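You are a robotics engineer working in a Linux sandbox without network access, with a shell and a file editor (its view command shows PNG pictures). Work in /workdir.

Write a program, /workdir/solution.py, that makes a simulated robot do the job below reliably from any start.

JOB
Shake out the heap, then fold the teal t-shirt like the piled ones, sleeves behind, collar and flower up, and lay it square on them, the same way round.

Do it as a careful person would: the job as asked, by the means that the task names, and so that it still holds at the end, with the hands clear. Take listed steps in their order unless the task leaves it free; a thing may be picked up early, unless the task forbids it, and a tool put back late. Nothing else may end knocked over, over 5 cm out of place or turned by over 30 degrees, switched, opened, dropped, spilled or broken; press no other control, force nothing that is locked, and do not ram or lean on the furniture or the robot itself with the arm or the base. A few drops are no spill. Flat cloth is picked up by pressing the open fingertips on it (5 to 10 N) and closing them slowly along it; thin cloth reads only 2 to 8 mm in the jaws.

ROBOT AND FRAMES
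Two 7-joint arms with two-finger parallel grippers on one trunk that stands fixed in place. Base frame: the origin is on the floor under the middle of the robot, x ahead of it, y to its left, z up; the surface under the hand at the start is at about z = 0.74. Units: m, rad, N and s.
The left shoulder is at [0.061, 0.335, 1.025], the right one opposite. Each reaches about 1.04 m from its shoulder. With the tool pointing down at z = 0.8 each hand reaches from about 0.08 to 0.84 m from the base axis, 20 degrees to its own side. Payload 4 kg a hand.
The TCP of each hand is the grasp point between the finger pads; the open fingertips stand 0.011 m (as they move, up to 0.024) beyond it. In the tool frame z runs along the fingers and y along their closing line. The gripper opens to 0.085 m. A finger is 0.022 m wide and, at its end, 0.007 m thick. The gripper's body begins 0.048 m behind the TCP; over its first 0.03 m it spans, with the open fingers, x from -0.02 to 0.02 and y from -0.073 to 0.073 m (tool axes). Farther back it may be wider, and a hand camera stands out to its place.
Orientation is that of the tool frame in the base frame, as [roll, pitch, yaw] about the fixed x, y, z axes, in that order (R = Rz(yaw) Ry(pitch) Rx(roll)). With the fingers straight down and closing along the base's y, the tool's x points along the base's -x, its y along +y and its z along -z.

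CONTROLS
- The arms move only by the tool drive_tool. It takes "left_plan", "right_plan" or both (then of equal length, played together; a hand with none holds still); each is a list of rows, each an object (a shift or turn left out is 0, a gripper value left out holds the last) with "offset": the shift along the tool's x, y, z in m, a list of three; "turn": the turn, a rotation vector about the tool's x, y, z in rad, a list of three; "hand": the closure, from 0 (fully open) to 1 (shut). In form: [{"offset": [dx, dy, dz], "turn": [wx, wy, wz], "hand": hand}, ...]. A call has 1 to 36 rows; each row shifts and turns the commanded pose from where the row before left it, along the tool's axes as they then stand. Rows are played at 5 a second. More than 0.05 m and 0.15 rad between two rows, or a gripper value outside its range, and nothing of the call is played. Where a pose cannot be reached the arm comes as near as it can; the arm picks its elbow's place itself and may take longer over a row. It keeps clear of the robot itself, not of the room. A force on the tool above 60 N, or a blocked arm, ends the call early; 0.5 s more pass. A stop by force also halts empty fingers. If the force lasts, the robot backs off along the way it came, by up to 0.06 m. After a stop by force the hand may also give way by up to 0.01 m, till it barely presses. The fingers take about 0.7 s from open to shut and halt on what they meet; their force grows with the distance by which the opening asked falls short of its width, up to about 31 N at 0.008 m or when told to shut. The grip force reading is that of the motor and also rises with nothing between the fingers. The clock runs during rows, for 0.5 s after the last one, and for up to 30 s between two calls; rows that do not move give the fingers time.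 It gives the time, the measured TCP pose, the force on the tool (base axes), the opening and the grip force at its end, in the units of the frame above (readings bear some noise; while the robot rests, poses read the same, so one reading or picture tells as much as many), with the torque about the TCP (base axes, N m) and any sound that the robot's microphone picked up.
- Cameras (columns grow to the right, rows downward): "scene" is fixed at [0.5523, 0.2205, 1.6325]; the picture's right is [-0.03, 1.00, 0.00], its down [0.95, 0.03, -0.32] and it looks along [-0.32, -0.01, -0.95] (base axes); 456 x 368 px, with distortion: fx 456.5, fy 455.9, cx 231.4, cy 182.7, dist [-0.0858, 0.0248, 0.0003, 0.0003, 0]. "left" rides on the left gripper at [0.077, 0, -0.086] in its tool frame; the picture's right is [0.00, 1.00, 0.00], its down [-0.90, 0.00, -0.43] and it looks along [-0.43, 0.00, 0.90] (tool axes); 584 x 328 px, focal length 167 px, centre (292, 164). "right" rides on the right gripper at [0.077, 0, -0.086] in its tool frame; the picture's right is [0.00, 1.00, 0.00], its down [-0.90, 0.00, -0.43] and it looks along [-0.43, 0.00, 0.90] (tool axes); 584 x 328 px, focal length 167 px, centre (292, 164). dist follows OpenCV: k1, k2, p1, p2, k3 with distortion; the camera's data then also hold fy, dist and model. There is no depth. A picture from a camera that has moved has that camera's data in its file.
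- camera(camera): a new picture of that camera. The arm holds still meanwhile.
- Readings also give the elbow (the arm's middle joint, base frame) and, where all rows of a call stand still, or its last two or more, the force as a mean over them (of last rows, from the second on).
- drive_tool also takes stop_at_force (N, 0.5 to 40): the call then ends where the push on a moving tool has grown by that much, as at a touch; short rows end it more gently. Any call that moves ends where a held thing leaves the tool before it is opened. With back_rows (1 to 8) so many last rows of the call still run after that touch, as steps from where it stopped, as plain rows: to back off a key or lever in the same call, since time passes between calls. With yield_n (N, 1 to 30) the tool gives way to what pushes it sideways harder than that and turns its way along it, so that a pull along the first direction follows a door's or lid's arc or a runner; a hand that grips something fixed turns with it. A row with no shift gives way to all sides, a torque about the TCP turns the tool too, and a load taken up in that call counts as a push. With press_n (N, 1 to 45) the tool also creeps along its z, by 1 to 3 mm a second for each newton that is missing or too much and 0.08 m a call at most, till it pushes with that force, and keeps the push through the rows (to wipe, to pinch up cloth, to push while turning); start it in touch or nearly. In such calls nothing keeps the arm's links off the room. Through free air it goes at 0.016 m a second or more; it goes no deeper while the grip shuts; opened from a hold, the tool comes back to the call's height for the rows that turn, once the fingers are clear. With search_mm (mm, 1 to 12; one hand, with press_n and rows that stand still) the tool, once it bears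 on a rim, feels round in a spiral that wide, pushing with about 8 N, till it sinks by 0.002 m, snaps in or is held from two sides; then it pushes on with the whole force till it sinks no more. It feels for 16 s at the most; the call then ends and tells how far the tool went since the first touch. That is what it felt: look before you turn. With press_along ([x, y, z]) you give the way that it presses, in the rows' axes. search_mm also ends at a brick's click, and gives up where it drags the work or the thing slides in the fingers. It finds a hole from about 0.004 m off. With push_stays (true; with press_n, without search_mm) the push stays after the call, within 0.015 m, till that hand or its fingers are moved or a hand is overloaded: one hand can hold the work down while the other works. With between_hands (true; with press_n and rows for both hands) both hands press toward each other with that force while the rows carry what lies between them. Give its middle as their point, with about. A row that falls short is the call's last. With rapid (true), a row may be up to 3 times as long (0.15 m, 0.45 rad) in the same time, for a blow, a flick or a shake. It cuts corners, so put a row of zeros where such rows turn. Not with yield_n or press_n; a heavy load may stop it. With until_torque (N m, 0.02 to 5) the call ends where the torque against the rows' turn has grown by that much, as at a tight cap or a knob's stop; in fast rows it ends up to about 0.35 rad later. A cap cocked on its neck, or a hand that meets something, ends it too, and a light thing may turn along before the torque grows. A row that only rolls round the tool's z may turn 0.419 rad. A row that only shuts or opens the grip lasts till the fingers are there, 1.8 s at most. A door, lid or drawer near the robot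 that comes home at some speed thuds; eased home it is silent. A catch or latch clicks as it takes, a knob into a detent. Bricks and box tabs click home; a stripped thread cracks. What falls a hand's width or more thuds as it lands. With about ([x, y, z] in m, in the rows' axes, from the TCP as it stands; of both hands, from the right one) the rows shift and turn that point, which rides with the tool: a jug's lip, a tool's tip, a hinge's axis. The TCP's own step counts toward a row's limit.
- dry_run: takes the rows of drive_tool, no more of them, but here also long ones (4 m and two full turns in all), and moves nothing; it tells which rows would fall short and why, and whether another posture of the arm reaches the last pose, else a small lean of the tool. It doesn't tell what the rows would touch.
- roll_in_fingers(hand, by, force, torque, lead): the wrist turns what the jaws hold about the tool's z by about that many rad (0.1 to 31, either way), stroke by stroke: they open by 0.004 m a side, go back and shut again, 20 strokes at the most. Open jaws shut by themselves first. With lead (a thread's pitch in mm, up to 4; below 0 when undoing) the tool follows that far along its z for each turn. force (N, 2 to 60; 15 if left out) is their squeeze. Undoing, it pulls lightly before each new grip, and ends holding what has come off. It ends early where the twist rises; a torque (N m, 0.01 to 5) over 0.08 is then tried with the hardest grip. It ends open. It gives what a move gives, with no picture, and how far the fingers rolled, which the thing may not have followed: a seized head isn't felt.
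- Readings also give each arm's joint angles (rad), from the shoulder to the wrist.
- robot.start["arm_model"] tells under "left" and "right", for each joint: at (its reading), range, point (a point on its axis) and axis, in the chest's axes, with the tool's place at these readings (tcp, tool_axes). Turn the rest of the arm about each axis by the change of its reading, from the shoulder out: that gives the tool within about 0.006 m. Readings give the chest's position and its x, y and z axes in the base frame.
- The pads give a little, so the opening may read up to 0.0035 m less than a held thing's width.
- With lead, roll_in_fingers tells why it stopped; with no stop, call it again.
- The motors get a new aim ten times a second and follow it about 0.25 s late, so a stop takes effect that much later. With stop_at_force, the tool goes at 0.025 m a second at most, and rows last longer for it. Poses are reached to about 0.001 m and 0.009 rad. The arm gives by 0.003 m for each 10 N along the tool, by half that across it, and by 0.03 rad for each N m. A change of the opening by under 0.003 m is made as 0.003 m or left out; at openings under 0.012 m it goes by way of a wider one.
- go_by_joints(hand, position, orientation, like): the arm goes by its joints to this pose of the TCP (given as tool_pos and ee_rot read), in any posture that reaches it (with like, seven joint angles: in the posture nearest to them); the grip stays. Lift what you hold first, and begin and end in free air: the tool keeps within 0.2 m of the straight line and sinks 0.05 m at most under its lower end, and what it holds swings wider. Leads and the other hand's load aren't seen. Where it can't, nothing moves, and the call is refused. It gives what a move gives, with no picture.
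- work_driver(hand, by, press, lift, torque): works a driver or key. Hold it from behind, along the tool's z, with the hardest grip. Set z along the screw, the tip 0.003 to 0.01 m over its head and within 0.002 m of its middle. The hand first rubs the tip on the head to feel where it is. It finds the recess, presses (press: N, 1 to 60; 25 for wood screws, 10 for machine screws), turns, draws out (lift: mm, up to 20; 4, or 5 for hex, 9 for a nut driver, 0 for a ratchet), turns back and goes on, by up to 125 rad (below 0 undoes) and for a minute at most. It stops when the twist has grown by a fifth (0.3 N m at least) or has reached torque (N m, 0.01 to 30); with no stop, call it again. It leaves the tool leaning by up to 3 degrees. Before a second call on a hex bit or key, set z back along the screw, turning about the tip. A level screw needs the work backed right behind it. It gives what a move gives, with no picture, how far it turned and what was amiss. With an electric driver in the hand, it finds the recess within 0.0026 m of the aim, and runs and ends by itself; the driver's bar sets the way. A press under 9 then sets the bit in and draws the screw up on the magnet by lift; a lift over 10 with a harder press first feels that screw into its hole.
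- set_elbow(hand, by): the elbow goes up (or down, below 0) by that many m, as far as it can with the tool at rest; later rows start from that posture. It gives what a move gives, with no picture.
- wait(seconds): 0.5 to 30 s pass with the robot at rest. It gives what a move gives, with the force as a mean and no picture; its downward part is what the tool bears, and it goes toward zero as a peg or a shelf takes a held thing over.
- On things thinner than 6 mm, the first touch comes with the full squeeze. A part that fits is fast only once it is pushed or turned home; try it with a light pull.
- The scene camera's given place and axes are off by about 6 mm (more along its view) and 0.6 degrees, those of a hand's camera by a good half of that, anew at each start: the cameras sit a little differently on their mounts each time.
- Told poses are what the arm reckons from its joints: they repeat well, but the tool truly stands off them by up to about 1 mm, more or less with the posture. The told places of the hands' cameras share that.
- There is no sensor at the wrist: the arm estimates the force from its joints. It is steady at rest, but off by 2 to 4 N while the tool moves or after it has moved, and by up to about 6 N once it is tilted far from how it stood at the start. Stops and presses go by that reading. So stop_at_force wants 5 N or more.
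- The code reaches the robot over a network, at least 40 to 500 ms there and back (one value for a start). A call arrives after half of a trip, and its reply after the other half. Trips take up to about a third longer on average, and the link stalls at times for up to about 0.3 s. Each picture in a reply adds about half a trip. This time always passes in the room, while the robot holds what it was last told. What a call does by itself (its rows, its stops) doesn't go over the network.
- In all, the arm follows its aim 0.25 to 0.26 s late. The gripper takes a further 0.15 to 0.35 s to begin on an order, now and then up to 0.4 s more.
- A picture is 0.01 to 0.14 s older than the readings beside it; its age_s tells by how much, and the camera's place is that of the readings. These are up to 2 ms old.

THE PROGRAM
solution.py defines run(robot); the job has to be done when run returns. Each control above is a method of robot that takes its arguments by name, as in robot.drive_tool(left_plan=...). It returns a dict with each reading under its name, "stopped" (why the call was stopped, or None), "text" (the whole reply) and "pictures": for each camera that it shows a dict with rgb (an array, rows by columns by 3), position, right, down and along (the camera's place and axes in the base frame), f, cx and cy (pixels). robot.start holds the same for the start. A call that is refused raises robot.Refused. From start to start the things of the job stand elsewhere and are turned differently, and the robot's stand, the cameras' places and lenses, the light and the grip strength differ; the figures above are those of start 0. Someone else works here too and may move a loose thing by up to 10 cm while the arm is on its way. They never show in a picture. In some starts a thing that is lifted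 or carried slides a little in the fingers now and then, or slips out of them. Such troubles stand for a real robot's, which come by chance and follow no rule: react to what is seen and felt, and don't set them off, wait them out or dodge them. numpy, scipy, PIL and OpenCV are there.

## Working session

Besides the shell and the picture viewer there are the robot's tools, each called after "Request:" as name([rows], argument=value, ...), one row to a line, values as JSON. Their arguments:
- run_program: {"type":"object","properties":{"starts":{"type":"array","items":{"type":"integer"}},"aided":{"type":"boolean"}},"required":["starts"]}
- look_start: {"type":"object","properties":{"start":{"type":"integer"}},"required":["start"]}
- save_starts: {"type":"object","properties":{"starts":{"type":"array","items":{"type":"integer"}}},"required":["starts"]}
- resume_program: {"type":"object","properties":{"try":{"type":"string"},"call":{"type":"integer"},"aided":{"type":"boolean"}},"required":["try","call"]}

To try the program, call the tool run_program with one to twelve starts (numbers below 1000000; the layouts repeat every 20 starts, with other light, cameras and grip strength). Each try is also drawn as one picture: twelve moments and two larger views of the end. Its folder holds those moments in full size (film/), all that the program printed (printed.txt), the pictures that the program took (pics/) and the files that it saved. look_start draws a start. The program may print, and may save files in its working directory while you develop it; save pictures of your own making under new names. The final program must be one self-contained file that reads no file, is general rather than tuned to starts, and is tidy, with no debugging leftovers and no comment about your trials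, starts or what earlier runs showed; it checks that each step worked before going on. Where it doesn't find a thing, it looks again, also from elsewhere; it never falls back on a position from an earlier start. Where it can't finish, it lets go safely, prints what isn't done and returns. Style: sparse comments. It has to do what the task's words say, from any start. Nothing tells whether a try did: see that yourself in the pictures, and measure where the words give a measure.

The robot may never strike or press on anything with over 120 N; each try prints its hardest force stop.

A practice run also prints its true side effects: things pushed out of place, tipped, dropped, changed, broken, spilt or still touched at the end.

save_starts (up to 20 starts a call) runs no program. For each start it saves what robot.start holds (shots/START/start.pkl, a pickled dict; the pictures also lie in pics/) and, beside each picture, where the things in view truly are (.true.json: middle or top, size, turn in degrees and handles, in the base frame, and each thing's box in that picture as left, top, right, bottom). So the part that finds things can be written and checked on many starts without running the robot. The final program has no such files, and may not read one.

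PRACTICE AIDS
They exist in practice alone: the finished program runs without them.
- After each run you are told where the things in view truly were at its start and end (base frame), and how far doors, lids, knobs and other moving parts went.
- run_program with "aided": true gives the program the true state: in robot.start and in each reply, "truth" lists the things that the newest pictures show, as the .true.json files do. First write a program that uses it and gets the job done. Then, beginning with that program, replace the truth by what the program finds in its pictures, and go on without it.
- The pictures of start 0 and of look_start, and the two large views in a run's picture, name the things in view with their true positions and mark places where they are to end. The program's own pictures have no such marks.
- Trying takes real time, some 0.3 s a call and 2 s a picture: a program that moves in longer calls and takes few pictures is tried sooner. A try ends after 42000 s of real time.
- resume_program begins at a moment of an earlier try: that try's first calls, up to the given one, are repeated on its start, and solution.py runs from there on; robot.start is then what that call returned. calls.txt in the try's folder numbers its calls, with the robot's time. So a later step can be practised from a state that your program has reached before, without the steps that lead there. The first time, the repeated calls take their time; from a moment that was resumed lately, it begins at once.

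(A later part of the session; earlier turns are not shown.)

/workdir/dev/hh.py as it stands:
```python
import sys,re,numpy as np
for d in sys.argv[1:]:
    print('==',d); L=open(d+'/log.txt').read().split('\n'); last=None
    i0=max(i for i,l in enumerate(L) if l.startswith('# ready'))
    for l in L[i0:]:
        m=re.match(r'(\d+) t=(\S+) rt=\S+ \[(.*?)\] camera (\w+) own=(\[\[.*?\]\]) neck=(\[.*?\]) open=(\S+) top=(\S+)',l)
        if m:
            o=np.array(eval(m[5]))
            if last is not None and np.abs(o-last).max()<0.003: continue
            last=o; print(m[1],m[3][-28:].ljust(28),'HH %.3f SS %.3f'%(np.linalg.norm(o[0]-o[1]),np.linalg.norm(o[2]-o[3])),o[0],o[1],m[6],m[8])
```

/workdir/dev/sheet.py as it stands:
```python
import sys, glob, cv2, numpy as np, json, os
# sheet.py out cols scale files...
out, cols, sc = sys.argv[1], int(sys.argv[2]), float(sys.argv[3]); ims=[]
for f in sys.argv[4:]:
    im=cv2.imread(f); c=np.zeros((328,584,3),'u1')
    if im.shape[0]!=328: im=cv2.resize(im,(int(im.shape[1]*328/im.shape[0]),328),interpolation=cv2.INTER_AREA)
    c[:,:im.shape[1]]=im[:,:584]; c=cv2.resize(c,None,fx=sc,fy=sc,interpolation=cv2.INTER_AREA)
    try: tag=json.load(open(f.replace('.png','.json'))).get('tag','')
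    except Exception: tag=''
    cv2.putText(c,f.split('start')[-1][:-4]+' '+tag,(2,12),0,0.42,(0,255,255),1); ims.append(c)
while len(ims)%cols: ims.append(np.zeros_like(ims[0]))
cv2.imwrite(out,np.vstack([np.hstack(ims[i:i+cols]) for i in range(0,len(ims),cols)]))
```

Request:
run_program(starts=[100,101,103,107,114,119], aided=true)

```text
start 100: the program ran to its end; ended at 664 s after 327 calls; force stops 0; side effects: fair tee is still touched; picture: runs/013_start100/film.png
truly, at the start (base frame, m): teal t-shirt middle [0.435, 0.339, 0.775], its own corners (two of the hem, then the upper outer ends) [[0.442, 0.383, 0.741], [0.462, 0.333, 0.742], [0.445, 0.223, 0.741], [0.377, 0.379, 0.741]], the middle of its top edge [0.434, 0.309, 0.797], 18% lying open; folded teal t-shirt middle [0.442, -0.136, 0.78], turned -109.0 degrees; folded teal t-shirt middle [0.436, -0.142, 0.759], turned -111.0 degrees; pile board middle [0.439, -0.14, 0.744], turned -110.0 degrees
truly, at the end (base frame, m): teal t-shirt middle [0.55, 0.288, 0.746], its own corners (two of the hem, then the upper outer ends) [[0.677, 0.067, 0.745], [0.401, 0.083, 0.754], [0.421, 0.415, 0.771], [0.707, 0.38, 0.742]], the middle of its top edge [0.554, 0.479, 0.748], 85% lying open; folded teal t-shirt middle [0.441, -0.136, 0.78], turned -109.0 degrees; pile board middle [0.439, -0.14, 0.744], turned -110.0 degrees; folded teal t-shirt middle [0.436, -0.142, 0.759], turned -111.0 degrees
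truly, parts that move: stock room door turns from 0 (shut) to 100 (open) degrees: 92 at the start, 92 to 92 on the way, 92 at the end
time cap

start 101: the program ran to its end; ended at 252 s after 136 calls; force stops 0; side effects: none; picture: runs/013_start101/film.png
truly, at the start (base frame, m): teal t-shirt middle [0.435, 0.313, 0.775], its own corners (two of the hem, then the upper outer ends) [[0.428, 0.269, 0.741], [0.408, 0.319, 0.742], [0.426, 0.428, 0.741], [0.493, 0.273, 0.741]], the middle of its top edge [0.436, 0.342, 0.797], 18% lying open; folded teal t-shirt middle [0.42, -0.247, 0.78], turned -99.0 degrees; folded teal t-shirt middle [0.417, -0.26, 0.759], turned -102.0 degrees; pile board middle [0.418, -0.252, 0.744], turned -101.0 degrees
truly, at the end (base frame, m): teal t-shirt middle [0.405, -0.24, 0.806], its own corners (two of the hem, then the upper outer ends) [[0.502, -0.225, 0.797], [0.505, -0.307, 0.8], [0.455, -0.21, 0.812], [0.439, -0.252, 0.805]], the middle of its top edge [0.516, -0.243, 0.797], 27% lying open; folded teal t-shirt middle [0.42, -0.247, 0.78], turned -99.0 degrees; folded teal t-shirt middle [0.417, -0.26, 0.759], turned -102.0 degrees; pile board middle [0.418, -0.252, 0.744], turned -101.0 degrees
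truly, parts that move: stock room door turns from 0 (shut) to 100 (open) degrees: 92 at the start, 92 to 92 on the way, 92 at the end; stock room door lever turns from 0 (shut) to 40 (open) degrees: -0 at the start, -0 to -0 on the way, -0 at the end
end: None

start 103: the program ran to its end; ended at 308 s after 138 calls; force stops 0; side effects: none; picture: runs/013_start103/film.png
truly, at the start (base frame, m): teal t-shirt middle [0.438, 0.335, 0.772], its own corners (two of the hem, then the upper outer ends) [[0.359, 0.331, 0.741], [0.431, 0.34, 0.741], [0.487, 0.237, 0.741], [0.383, 0.412, 0.741]], the middle of its top edge [0.522, 0.313, 0.745], 20% lying open; folded teal t-shirt middle [0.42, -0.251, 0.78], turned -93.0 degrees; folded teal t-shirt middle [0.418, -0.263, 0.759], turned -96.0 degrees; pile board middle [0.418, -0.256, 0.744], turned -95.0 degrees
truly, at the end (base frame, m): teal t-shirt middle [0.409, -0.253, 0.805], its own corners (two of the hem, then the upper outer ends) [[0.49, -0.199, 0.795], [0.472, -0.303, 0.803], [0.46, -0.247, 0.798], [0.483, -0.241, 0.801]], the middle of its top edge [0.535, -0.257, 0.793], 30% lying open; folded teal t-shirt middle [0.42, -0.251, 0.78], turned -93.0 degrees; folded teal t-shirt middle [0.418, -0.263, 0.759], turned -96.0 degrees; pile board middle [0.418, -0.256, 0.744], turned -95.0 degrees
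truly, parts that move: stock room door turns from 0 (shut) to 100 (open) degrees: 92 at the start, 92 to 92 on the way, 92 at the end; stock room door lever turns from 0 (shut) to 40 (open) degrees: -0 at the start, -0 to -0 on the way, -0 at the end
end: None

start 107: the program ran to its end; ended at 857 s after 351 calls; force stops 0; side effects: fair tee is still touched; picture: runs/013_start107/film.png
truly, at the start (base frame, m): teal t-shirt middle [0.432, 0.317, 0.772], its own corners (two of the hem, then the upper outer ends) [[0.511, 0.321, 0.741], [0.439, 0.312, 0.741], [0.383, 0.415, 0.741], [0.487, 0.24, 0.741]], the middle of its top edge [0.348, 0.339, 0.745], 20% lying open; folded teal t-shirt middle [0.422, -0.227, 0.78], turned -88.0 degrees; folded teal t-shirt middle [0.422, -0.235, 0.759], turned -91.0 degrees; pile board middle [0.421, -0.232, 0.744], turned -89.0 degrees
truly, at the end (base frame, m): teal t-shirt middle [0.53, 0.257, 0.75], its own corners (two of the hem, then the upper outer ends) [[0.55, 0.042, 0.759], [0.503, 0.036, 0.778], [0.508, 0.389, 0.762], [0.523, 0.398, 0.757]], the middle of its top edge [0.521, 0.448, 0.745], 47% lying open; folded teal t-shirt middle [0.422, -0.227, 0.78], turned -88.0 degrees; pile board middle [0.421, -0.232, 0.744], turned -89.0 degrees; folded teal t-shirt middle [0.422, -0.235, 0.759], turned -91.0 degrees
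truly, parts that move: stock room door turns from 0 (shut) to 100 (open) degrees: 92 at the start, 92 to 92 on the way, 92 at the end; stock room door lever turns from 0 (shut) to 40 (open) degrees: -0 at the start, -0 to -0 on the way, -0 at the end
time cap

start 114: the program ran to its end; ended at 677 s after 316 calls; force stops 0; side effects: fair tee is still touched; picture: runs/013_start114/film.png
truly, at the start (base frame, m): teal t-shirt middle [0.432, 0.317, 0.772], its own corners (two of the hem, then the upper outer ends) [[0.511, 0.321, 0.741], [0.439, 0.312, 0.741], [0.383, 0.415, 0.741], [0.487, 0.24, 0.741]], the middle of its top edge [0.348, 0.339, 0.745], 20% lying open; folded teal t-shirt middle [0.399, -0.221, 0.78], turned -89.0 degrees; folded teal t-shirt middle [0.398, -0.229, 0.759], turned -91.0 degrees; pile board middle [0.398, -0.226, 0.744], turned -90.0 degrees
truly, at the end (base frame, m): teal t-shirt middle [0.499, 0.294, 0.753], its own corners (two of the hem, then the upper outer ends) [[0.504, 0.41, 0.743], [0.459, 0.395, 0.743], [0.486, 0.312, 0.759], [0.515, 0.291, 0.75]], the middle of its top edge [0.481, 0.392, 0.742], 22% lying open; folded teal t-shirt middle [0.399, -0.221, 0.78], turned -89.0 degrees; pile board middle [0.398, -0.226, 0.744], turned -90.0 degrees; folded teal t-shirt middle [0.398, -0.229, 0.759], turned -91.0 degrees
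truly, parts that move: stock room door turns from 0 (shut) to 100 (open) degrees: 92 at the start, 92 to 92 on the way, 92 at the end; stock room door lever turns from 0 (shut) to 40 (open) degrees: -0 at the start, -0 to -0 on the way, -0 at the end
time cap

start 119: the program ran to its end; ended at 276 s after 136 calls; force stops 0; side effects: none; picture: runs/013_start119/film.png
truly, at the start (base frame, m): teal t-shirt middle [0.435, 0.339, 0.775], its own corners (two of the hem, then the upper outer ends) [[0.442, 0.383, 0.741], [0.462, 0.333, 0.742], [0.445, 0.223, 0.741], [0.377, 0.379, 0.741]], the middle of its top edge [0.434, 0.309, 0.797], 18% lying open; folded teal t-shirt middle [0.418, -0.231, 0.78], turned -97.0 degrees; folded teal t-shirt middle [0.416, -0.245, 0.759], turned -100.0 degrees; pile board middle [0.416, -0.236, 0.744], turned -98.0 degrees
truly, at the end (base frame, m): teal t-shirt middle [0.41, -0.231, 0.806], its own corners (two of the hem, then the upper outer ends) [[0.504, -0.198, 0.798], [0.488, -0.311, 0.793], [0.477, -0.214, 0.804], [0.445, -0.264, 0.808]], the middle of its top edge [0.521, -0.244, 0.792], 27% lying open; folded teal t-shirt middle [0.418, -0.231, 0.78], turned -97.0 degrees; folded teal t-shirt middle [0.416, -0.245, 0.759], turned -100.0 degrees; pile board middle [0.416, -0.236, 0.744], turned -98.0 degrees
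truly, parts that move: stock room door turns from 0 (shut) to 100 (open) degrees: 92 at the start, 92 to 92 on the way, 92 at the end; stock room door lever turns from 0 (shut) to 40 (open) degrees: -0 at the start, -0 to -0 on the way, -0 at the end
end: None
```

```bash
cd /workdir; for s in 100 101 103 107 114 119; do echo == $s $(tail -5 runs/013_start$s/log.txt | grep -o 'rt=[0-9]*' | tail -1); grep -E '^# (body|hem|setback|ready|folded|placed|check|FETCH)' runs/013_start$s/log.txt | cut -c1-150; done
```

```text
== 100 rt=13288
# body 0.887 0.151 0.209 135.397 [0.508, 0.271]
# body 0.845 0.427 0.269 8.668 [0.272, 0.301]
# body 0.971 0.316 0.317 182.463 [0.578, 0.287]
# hem face up left near
# body 0.971 0.314 0.395 91.66 [0.537, 0.071]
# ready? 0.395 0.311 0.008
# hem face down left far
# body 0.973 0.319 0.415 97.084 [0.534, 0.08]
# ready? 0.415 0.314 0.008
# folded 0.965 0.239 0.413 98.354 [0.516, 0.073] [0.237, 0.236, 0.242, 0.243, 0.246, 0.248, 0.25, 0.285, 0.297, 0.308, 0.315, 0.304, 0.206]
# folded 0.953 0.17 0.412 96.688 [0.537, 0.077] [0.169, 0.17, 0.173, 0.172, 0.173, 0.171, 0.171, 0.17, 0.176, 0.178, 0.175, 0.175, 0.159]
# folded 0.953 0.173 0.216 95.715 [0.517, 0.261] [0.174, 0.17, 0.174, 0.174, 0.178, 0.169]
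# placed -0.109 0.132 -0.099 0.087 beyond 0.023 excess 0.023 0.027 -0.013 bulge 0.008 -1.743
# check failed the shirt lies askew on the pile
# setback the shirt lies askew on the pile
# body 0.847 0.147 0.2 35.652 [0.379, 0.096]
# body 0.82 0.324 0.222 171.727 [0.488, 0.292]
# body 0.81 0.213 0.401 104.334 [0.38, 0.098]
# body 0.775 0.246 0.373 267.677 [0.35, 0.453]
# body 0.95 0.373 0.389 347.775 [0.272, 0.243]
# body 0.984 0.318 0.308 178.729 [0.573, 0.257]
# hem face up left near
# body 0.971 0.313 0.389 84.82 [0.531, 0.064]
# hem face up left near
# body 0.951 0.316 0.416 10.455 [0.253, 0.201]
# ready? 0.416 0.305 0.022
# hem face down left near
# body 0.971 0.313 0.415 90.345 [0.535, 0.069]
# ready? 0.415 0.306 0.008
== 101 rt=4704
# body 0.892 0.148 0.198 316.245 [0.36, 0.375]
# body 0.897 0.234 0.428 88.413 [0.364, 0.06]
# body 0.975 0.315 0.327 180.2 [0.575, 0.241]
# hem face up left near
# body 0.985 0.314 0.411 88.533 [0.532, 0.044]
# ready? 0.411 0.312 0.004
# folded 0.969 0.242 0.412 88.905 [0.514, 0.044] [0.238, 0.242, 0.244, 0.244, 0.246, 0.246, 0.246, 0.29, 0.304, 0.322, 0.324, 0.248, 0.196]
# folded 0.94 0.173 0.411 87.527 [0.535, 0.041] [0.168, 0.178, 0.176, 0.179, 0.176, 0.177, 0.173, 0.175, 0.176, 0.183, 0.185, 0.186, 0.172]
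# folded 0.957 0.183 0.201 86.43 [0.544, 0.24] [0.18, 0.181, 0.183, 0.187, 0.188, 0.168]
# placed -0.113 0.109 -0.087 0.102 beyond 0.011 excess 0.008 -0.004 0.004 bulge 0.005 2.584
== 103 rt=5088
# body 0.872 0.151 0.217 305.605 [0.387, 0.409]
# body 0.845 0.347 0.28 175.092 [0.56, 0.27]
# body 0.976 0.317 0.323 181.744 [0.591, 0.236]
# hem face up left near
# body 0.987 0.315 0.432 92.873 [0.543, 0.052]
# ready? 0.432 0.313 0.005
# folded 0.968 0.241 0.427 92.638 [0.522, 0.052] [0.235, 0.238, 0.241, 0.243, 0.247, 0.25, 0.248, 0.245, 0.277, 0.286, 0.302, 0.297, 0.2]
# folded 0.942 0.177 0.427 91.791 [0.543, 0.048] [0.166, 0.175, 0.179, 0.183, 0.185, 0.184, 0.184, 0.182, 0.183, 0.186, 0.183, 0.174, 0.17]
# folded 0.958 0.186 0.21 87.04 [0.528, 0.252] [0.189, 0.185, 0.188, 0.188, 0.183, 0.17]
# placed -0.115 0.12 -0.101 0.092 beyond 0.011 excess 0.018 0.018 -0.005 bulge 0.006 -1.272
== 107 rt=13099
# body 0.86 0.157 0.22 128.526 [0.486, 0.238]
# body 0.982 0.323 0.323 188.104 [0.579, 0.265]
# hem face up left near
# body 0.981 0.317 0.423 92.813 [0.537, 0.031]
# ready? 0.423 0.315 0.007
# folded 0.98 0.246 0.416 93.482 [0.521, 0.033] [0.245, 0.247, 0.247, 0.247, 0.247, 0.249, 0.251, 0.249, 0.292, 0.313, 0.329, 0.297, 0.221]
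# folded 0.949 0.171 0.422 92.758 [0.547, 0.032] [0.166, 0.167, 0.171, 0.173, 0.177, 0.177, 0.181, 0.179, 0.177, 0.179, 0.18, 0.18, 0.173]
# folded 0.959 0.18 0.219 93.324 [0.539, 0.226] [0.18, 0.176, 0.179, 0.183, 0.178, 0.173]
# placed -0.117 0.124 -0.097 0.092 beyond 0.016 excess 0.025 0.02 -0.004 bulge 0.007 0.669
# check failed the shirt lies askew on the pile
# setback the shirt lies askew on the pile
# body 0.575 0.131 0.23 18.471 [0.343, 0.115]
# setback the shirt has moved
# body 0.575 0.133 0.23 20.086 [0.344, 0.114]
# setback the shirt has moved
# body 0.576 0.133 0.23 17.387 [0.343, 0.116]
# setback the shirt has moved
# body 0.575 0.132 0.228 21.184 [0.344, 0.112]
# setback the shirt has moved
# body 0.575 0.132 0.228 16.413 [0.343, 0.118]
# setback the shirt has moved
# body 0.579 0.133 0.229 16.773 [0.343, 0.117]
# setback the shirt has moved
# body 0.568 0.134 0.229 20.694 [0.344, 0.112]
# setback the shirt has moved
# body 0.577 0.133 0.228 17.488 [0.344, 0.116]
# body 0.924 0.218 0.325 259.127 [0.362, 0.285]
# body 0.885 0.258 0.294 90.951 [0.383, 0.009]
# body 0.937 0.393 0.259 4.796 [0.265, 0.175]
# body 0.803 0.404 0.243 -11.339 [0.26, 0.249]
# body 0.851 0.336 0.275 184.509 [0.544, 0.227]
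# body 0.981 0.318 0.324 179.18 [0.589, 0.217]
# hem face up left near
# body 0.987 0.318 0.419 91.718 [0.532, 0.028]
# ready? 0.419 0.313 0.008
# folded 0.979 0.245 0.418 92.261 [0.514, 0.029] [0.243, 0.245, 0.243, 0.247, 0.247, 0.249, 0.247, 0.245, 0.283, 0.285, 0.292, 0.288, 0.205]
== 114 rt=13010
# body 0.863 0.156 0.22 128.723 [0.49, 0.246]
# body 0.976 0.32 0.305 181.3 [0.578, 0.236]
# hem face up left near
# body 0.976 0.318 0.421 92.937 [0.535, 0.048]
# ready? 0.421 0.313 0.008
# folded 0.964 0.242 0.421 93.424 [0.516, 0.045] [0.238, 0.241, 0.242, 0.245, 0.249, 0.247, 0.248, 0.268, 0.294, 0.307, 0.319, 0.247, 0.194]
# folded 0.944 0.178 0.423 92.279 [0.538, 0.04] [0.171, 0.178, 0.181, 0.181, 0.181, 0.181, 0.181, 0.181, 0.18, 0.184, 0.183, 0.186, 0.176]
# folded 0.963 0.183 0.206 91.735 [0.527, 0.24] [0.184, 0.181, 0.185, 0.184, 0.184, 0.176]
# placed -0.113 0.111 -0.1 0.096 beyond 0.009 excess 0.013 0.01 -0.003 bulge 0.018 -1.437
# check failed the shirt lies askew on the pile
# setback the shirt lies askew on the pile
# body 0.593 0.147 0.218 11.282 [0.347, 0.156]
# body 0.817 0.262 0.341 239.232 [0.424, 0.319]
# body 0.937 0.289 0.408 284.795 [0.403, 0.37]
# body 0.853 0.349 0.421 120.163 [0.432, 0.08]
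# body 0.921 0.197 0.341 182.857 [0.587, 0.219]
# body 0.851 0.438 0.255 351.917 [0.27, 0.281]
# body 0.984 0.32 0.308 186.721 [0.567, 0.266]
# ready? 0.308 0.315 0.009
# hem face down left far
# body 0.987 0.326 0.423 97.034 [0.535, 0.014]
# ready? 0.423 0.323 0.005
# folded 0.975 0.242 0.42 97.57 [0.513, 0.012] [0.242, 0.24, 0.242, 0.242, 0.243, 0.244, 0.246, 0.248, 0.286, 0.293, 0.305, 0.304, 0.242]
# folded 0.954 0.168 0.425 96.589 [0.533, 0.012] [0.169, 0.17, 0.169, 0.17, 0.169, 0.164, 0.165, 0.166, 0.163, 0.165, 0.165, 0.166, 0.163]
# folded 0.953 0.171 0.214 95.146 [0.505, 0.219] [0.169, 0.171, 0.173, 0.172, 0.177, 0.175]
== 119 rt=4889
# body 0.887 0.15 0.208 137.6 [0.513, 0.276]
# body 0.832 0.394 0.327 224.167 [0.455, 0.389]
# body 0.968 0.315 0.318 183.954 [0.586, 0.224]
# hem face up left near
# body 0.977 0.321 0.434 92.8 [0.533, 0.025]
# ready? 0.434 0.315 0.011
# folded 0.967 0.242 0.428 93.573 [0.513, 0.028] [0.235, 0.243, 0.245, 0.241, 0.245, 0.247, 0.247, 0.247, 0.262, 0.277, 0.291, 0.293, 0.247]
# folded 0.957 0.166 0.429 93.321 [0.535, 0.029] [0.164, 0.164, 0.165, 0.169, 0.17, 0.171, 0.173, 0.175, 0.177, 0.177, 0.177, 0.178, 0.175]
# folded 0.959 0.176 0.206 89.832 [0.52, 0.236] [0.176, 0.174, 0.176, 0.176, 0.178, 0.172]
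# placed -0.11 0.112 -0.098 0.094 beyond 0.007 excess 0.009 0.015 -0.002 bulge 0.013 0.47
```

```bash
cd /workdir && python3 dev/fin.py /tmp/fin.png runs/013_start{100,101,103,107,114,119}; python3 dev/hh.py runs/013_start{101,103,119} | grep -E "==|place|check|folded" | cut -c1-150
```

```text
== runs/013_start101
85 fold/folded/survey           HH 0.154 SS 0.231 [0.558 0.058 0.757] [0.404 0.067 0.76 ] [0.552, 0.443, 0.744] 0.774
100 fold/folded/survey           HH 0.026 SS 0.043 [0.543 0.055 0.756] [0.518 0.049 0.756] [0.548, 0.44, 0.742] 0.776
113 fold/folded/survey           HH 0.046 SS 0.045 [0.559 0.407 0.757] [0.523 0.435 0.751] [0.553, 0.425, 0.742] 0.789
122 place/pinch                  HH 0.053 SS 0.045 [0.571 0.394 0.761] [0.531 0.427 0.752] [0.562, 0.415, 0.743] 0.79
125 place                        HH 0.083 SS 0.051 [ 0.554 -0.238  0.835] [ 0.543 -0.318  0.814] [0.592, -0.262, 0.821] 1.038
128 place                        HH 0.082 SS 0.045 [ 0.502 -0.225  0.798] [ 0.505 -0.307  0.8  ] [0.515, -0.242, 0.798] 0.86
== runs/013_start103
87 fold/folded/survey           HH 0.176 SS 0.209 [0.582 0.056 0.757] [0.406 0.046 0.754] [0.535, 0.476, 0.742] 0.777
102 fold/folded/survey           HH 0.048 SS 0.034 [0.566 0.049 0.757] [0.519 0.059 0.754] [0.533, 0.471, 0.742] 0.789
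115 fold/folded/survey           HH 0.022 SS 0.015 [0.541 0.439 0.748] [0.52  0.433 0.746] [0.538, 0.458, 0.744] 0.785
124 place/pinch                  HH 0.028 SS 0.017 [0.548 0.424 0.746] [0.521 0.417 0.747] [0.544, 0.452, 0.746] 0.787
127 place                        HH 0.088 SS 0.019 [ 0.56  -0.213  0.847] [ 0.557 -0.301  0.851] [0.589, -0.253, 0.806] 1.046
130 place                        HH 0.106 SS 0.024 [ 0.49  -0.199  0.795] [ 0.471 -0.303  0.803] [0.535, -0.257, 0.793] 0.838
== runs/013_start119
85 fold/folded/survey           HH 0.163 SS 0.158 [0.57  0.036 0.759] [0.407 0.039 0.761] [0.513, 0.451, 0.742] 0.771
100 fold/folded/survey           HH 0.051 SS 0.050 [0.553 0.033 0.758] [0.504 0.045 0.762] [0.499, 0.45, 0.742] 0.782
113 fold/folded/survey           HH 0.021 SS 0.053 [0.512 0.426 0.749] [0.491 0.426 0.752] [0.505, 0.435, 0.742] 0.785
122 place/pinch                  HH 0.028 SS 0.054 [0.523 0.415 0.748] [0.495 0.415 0.752] [0.513, 0.427, 0.742] 0.785
125 place                        HH 0.087 SS 0.060 [ 0.566 -0.223  0.831] [ 0.536 -0.305  0.832] [0.585, -0.254, 0.81] 1.037
126 place                        HH 0.084 SS 0.060 [ 0.569 -0.223  0.831] [ 0.546 -0.304  0.831] [0.595, -0.254, 0.811] 1.038
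128 place                        HH 0.114 SS 0.059 [ 0.503 -0.198  0.798] [ 0.488 -0.311  0.793] [0.52, -0.244, 0.792] 0.844
```

View /tmp/fin.png

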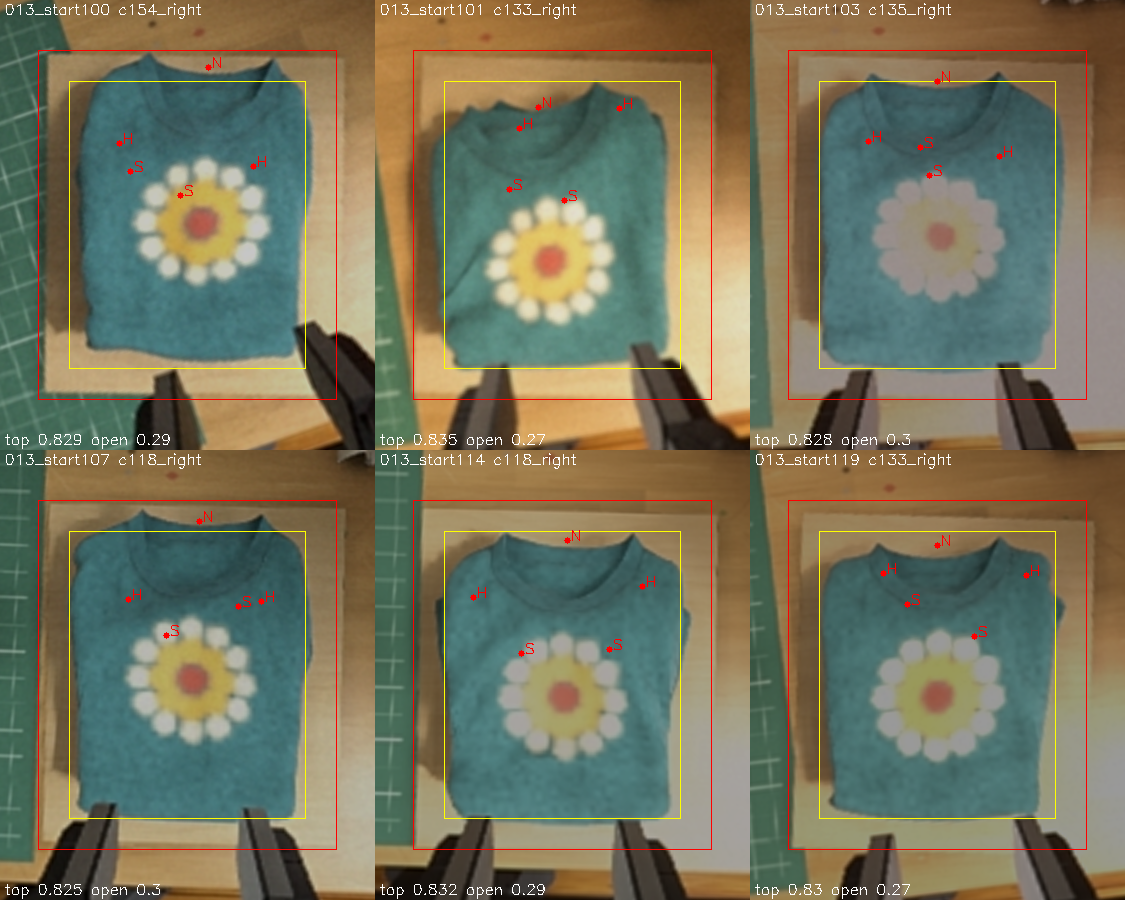

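```bash
cd /workdir && files=""; for s in 100 114 107; do d=runs/013_start$s; files="$files $(sed -n '/# setback the shirt lies askew/,$p' $d/log.txt | grep -E "camera left" | grep -E "\[(.*/)?survey\]" | grep -v -E "folded|take_back" | awk -v d=$d '{printf "%s/c%03d_left.png\n", d, $1}' | (if [ $s = 107 ]; then tail -n 8; else cat; fi))"; done; BOX="(0.2,0.85,-0.1,0.6)" python3 dev/om.py /tmp/a.png 6 0.0025 $files
```

```text
(no output)
```

View /tmp/a.png

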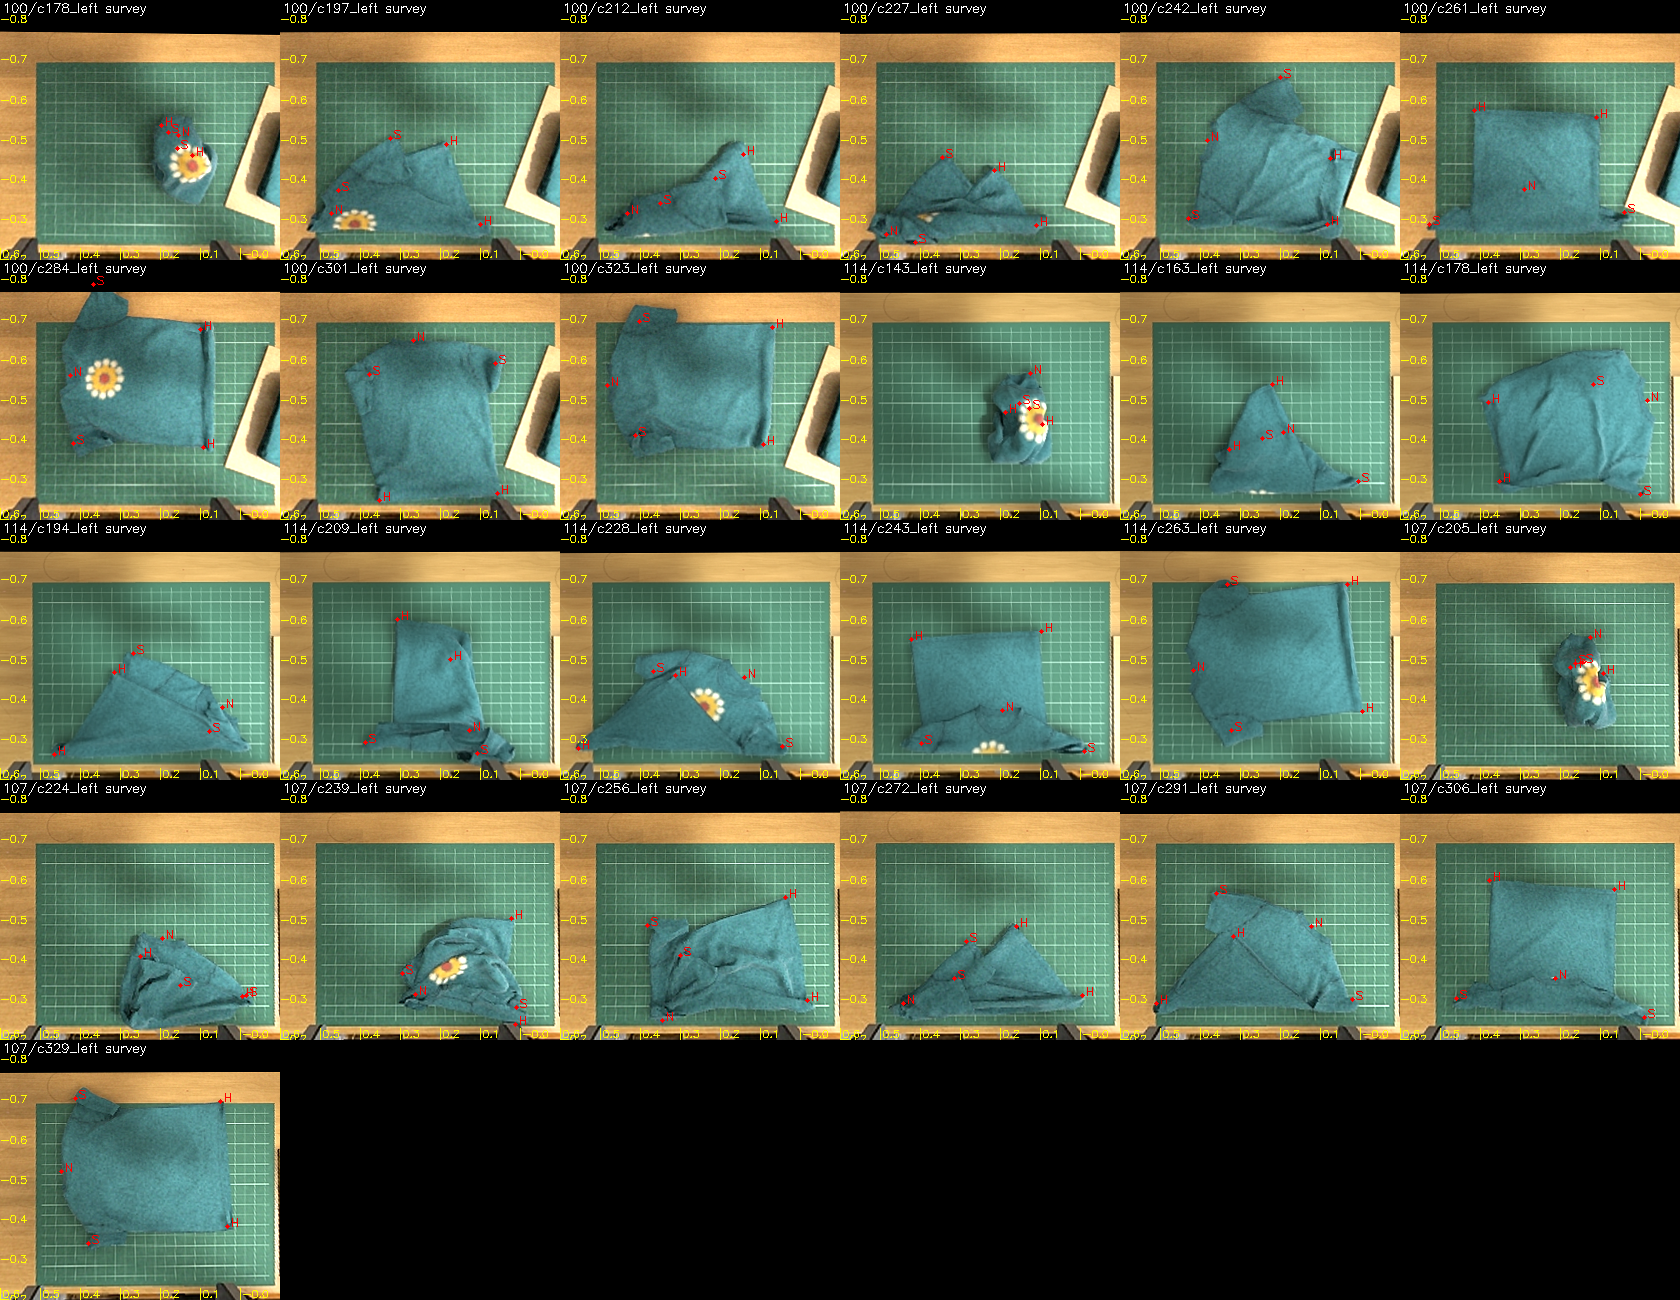

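```bash
cd /workdir && grep -n -E "^# (petals|drift|hem)" runs/013_start100/log.txt | tail -14; sed -n '/# setback the shirt lies askew/,$p' runs/013_start107/log.txt | grep -E "drift" | head -6 | cut -c1-100; python3 dev/sheet.py /tmp/a.png 2 1.3 runs/013_start100/c261_left.png runs/013_start114/c243_left.png runs/013_start107/c142_left.png runs/013_start107/c145_left.png
```

```text
578:# hem face up left near
585:# drift left [-0.002, -0.0] 0.013
587:# drift right [-0.0, 0.004] 0.022
627:# petals 740 0.232 0.328 0.389 False
628:# hem face up left near
633:# drift left [-0.004, 0.004] 0.019
635:# drift right [0.004, 0.006] 0.021
667:# petals 0 0 0 0.416 False
669:# hem face down left near
676:# drift left [-0.0, 0.006] 0.049
678:# drift right [0.006, 0.006] 0.02
715:# petals 0 0 0 0.415 False
722:# drift left [-0.002, 0.002] 0.012
724:# drift right [-0.0, 0.006] 0.019
146 t=332.0 rt=6122 [shake_out/pinch/drift] camera left own=[[0.481, 0.173, 0.751], [0.465, 0.092, 0
# drift left [0.012, 0.012] 0.224
155 t=356.0 rt=6201 [shake_out/pinch/drift] camera left own=[[0.481, 0.173, 0.751], [0.465, 0.092, 0
# drift left [0.012, 0.012] 0.217
164 t=380.4 rt=6284 [shake_out/pinch/drift] camera left own=[[0.481, 0.173, 0.751], [0.465, 0.092, 0
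# drift left [0.012, 0.012] 0.222[ WARN:0@0.025] global loadsave.cpp:275 findDecoder imread_('runs/013_start107/c145_left.png'): can't open/read file: check file path/integrity
Traceback (most recent call last):
  File "/workdir/dev/sheet.py", line 6, in <module>
    if im.shape[0]!=328: im=cv2.resize(im,(int(im.shape[1]*328/im.shape[0]),328),interpolation=cv2.INTER_AREA)
       ^^^^^^^^
AttributeError: 'NoneType' object has no attribute 'shape'
```

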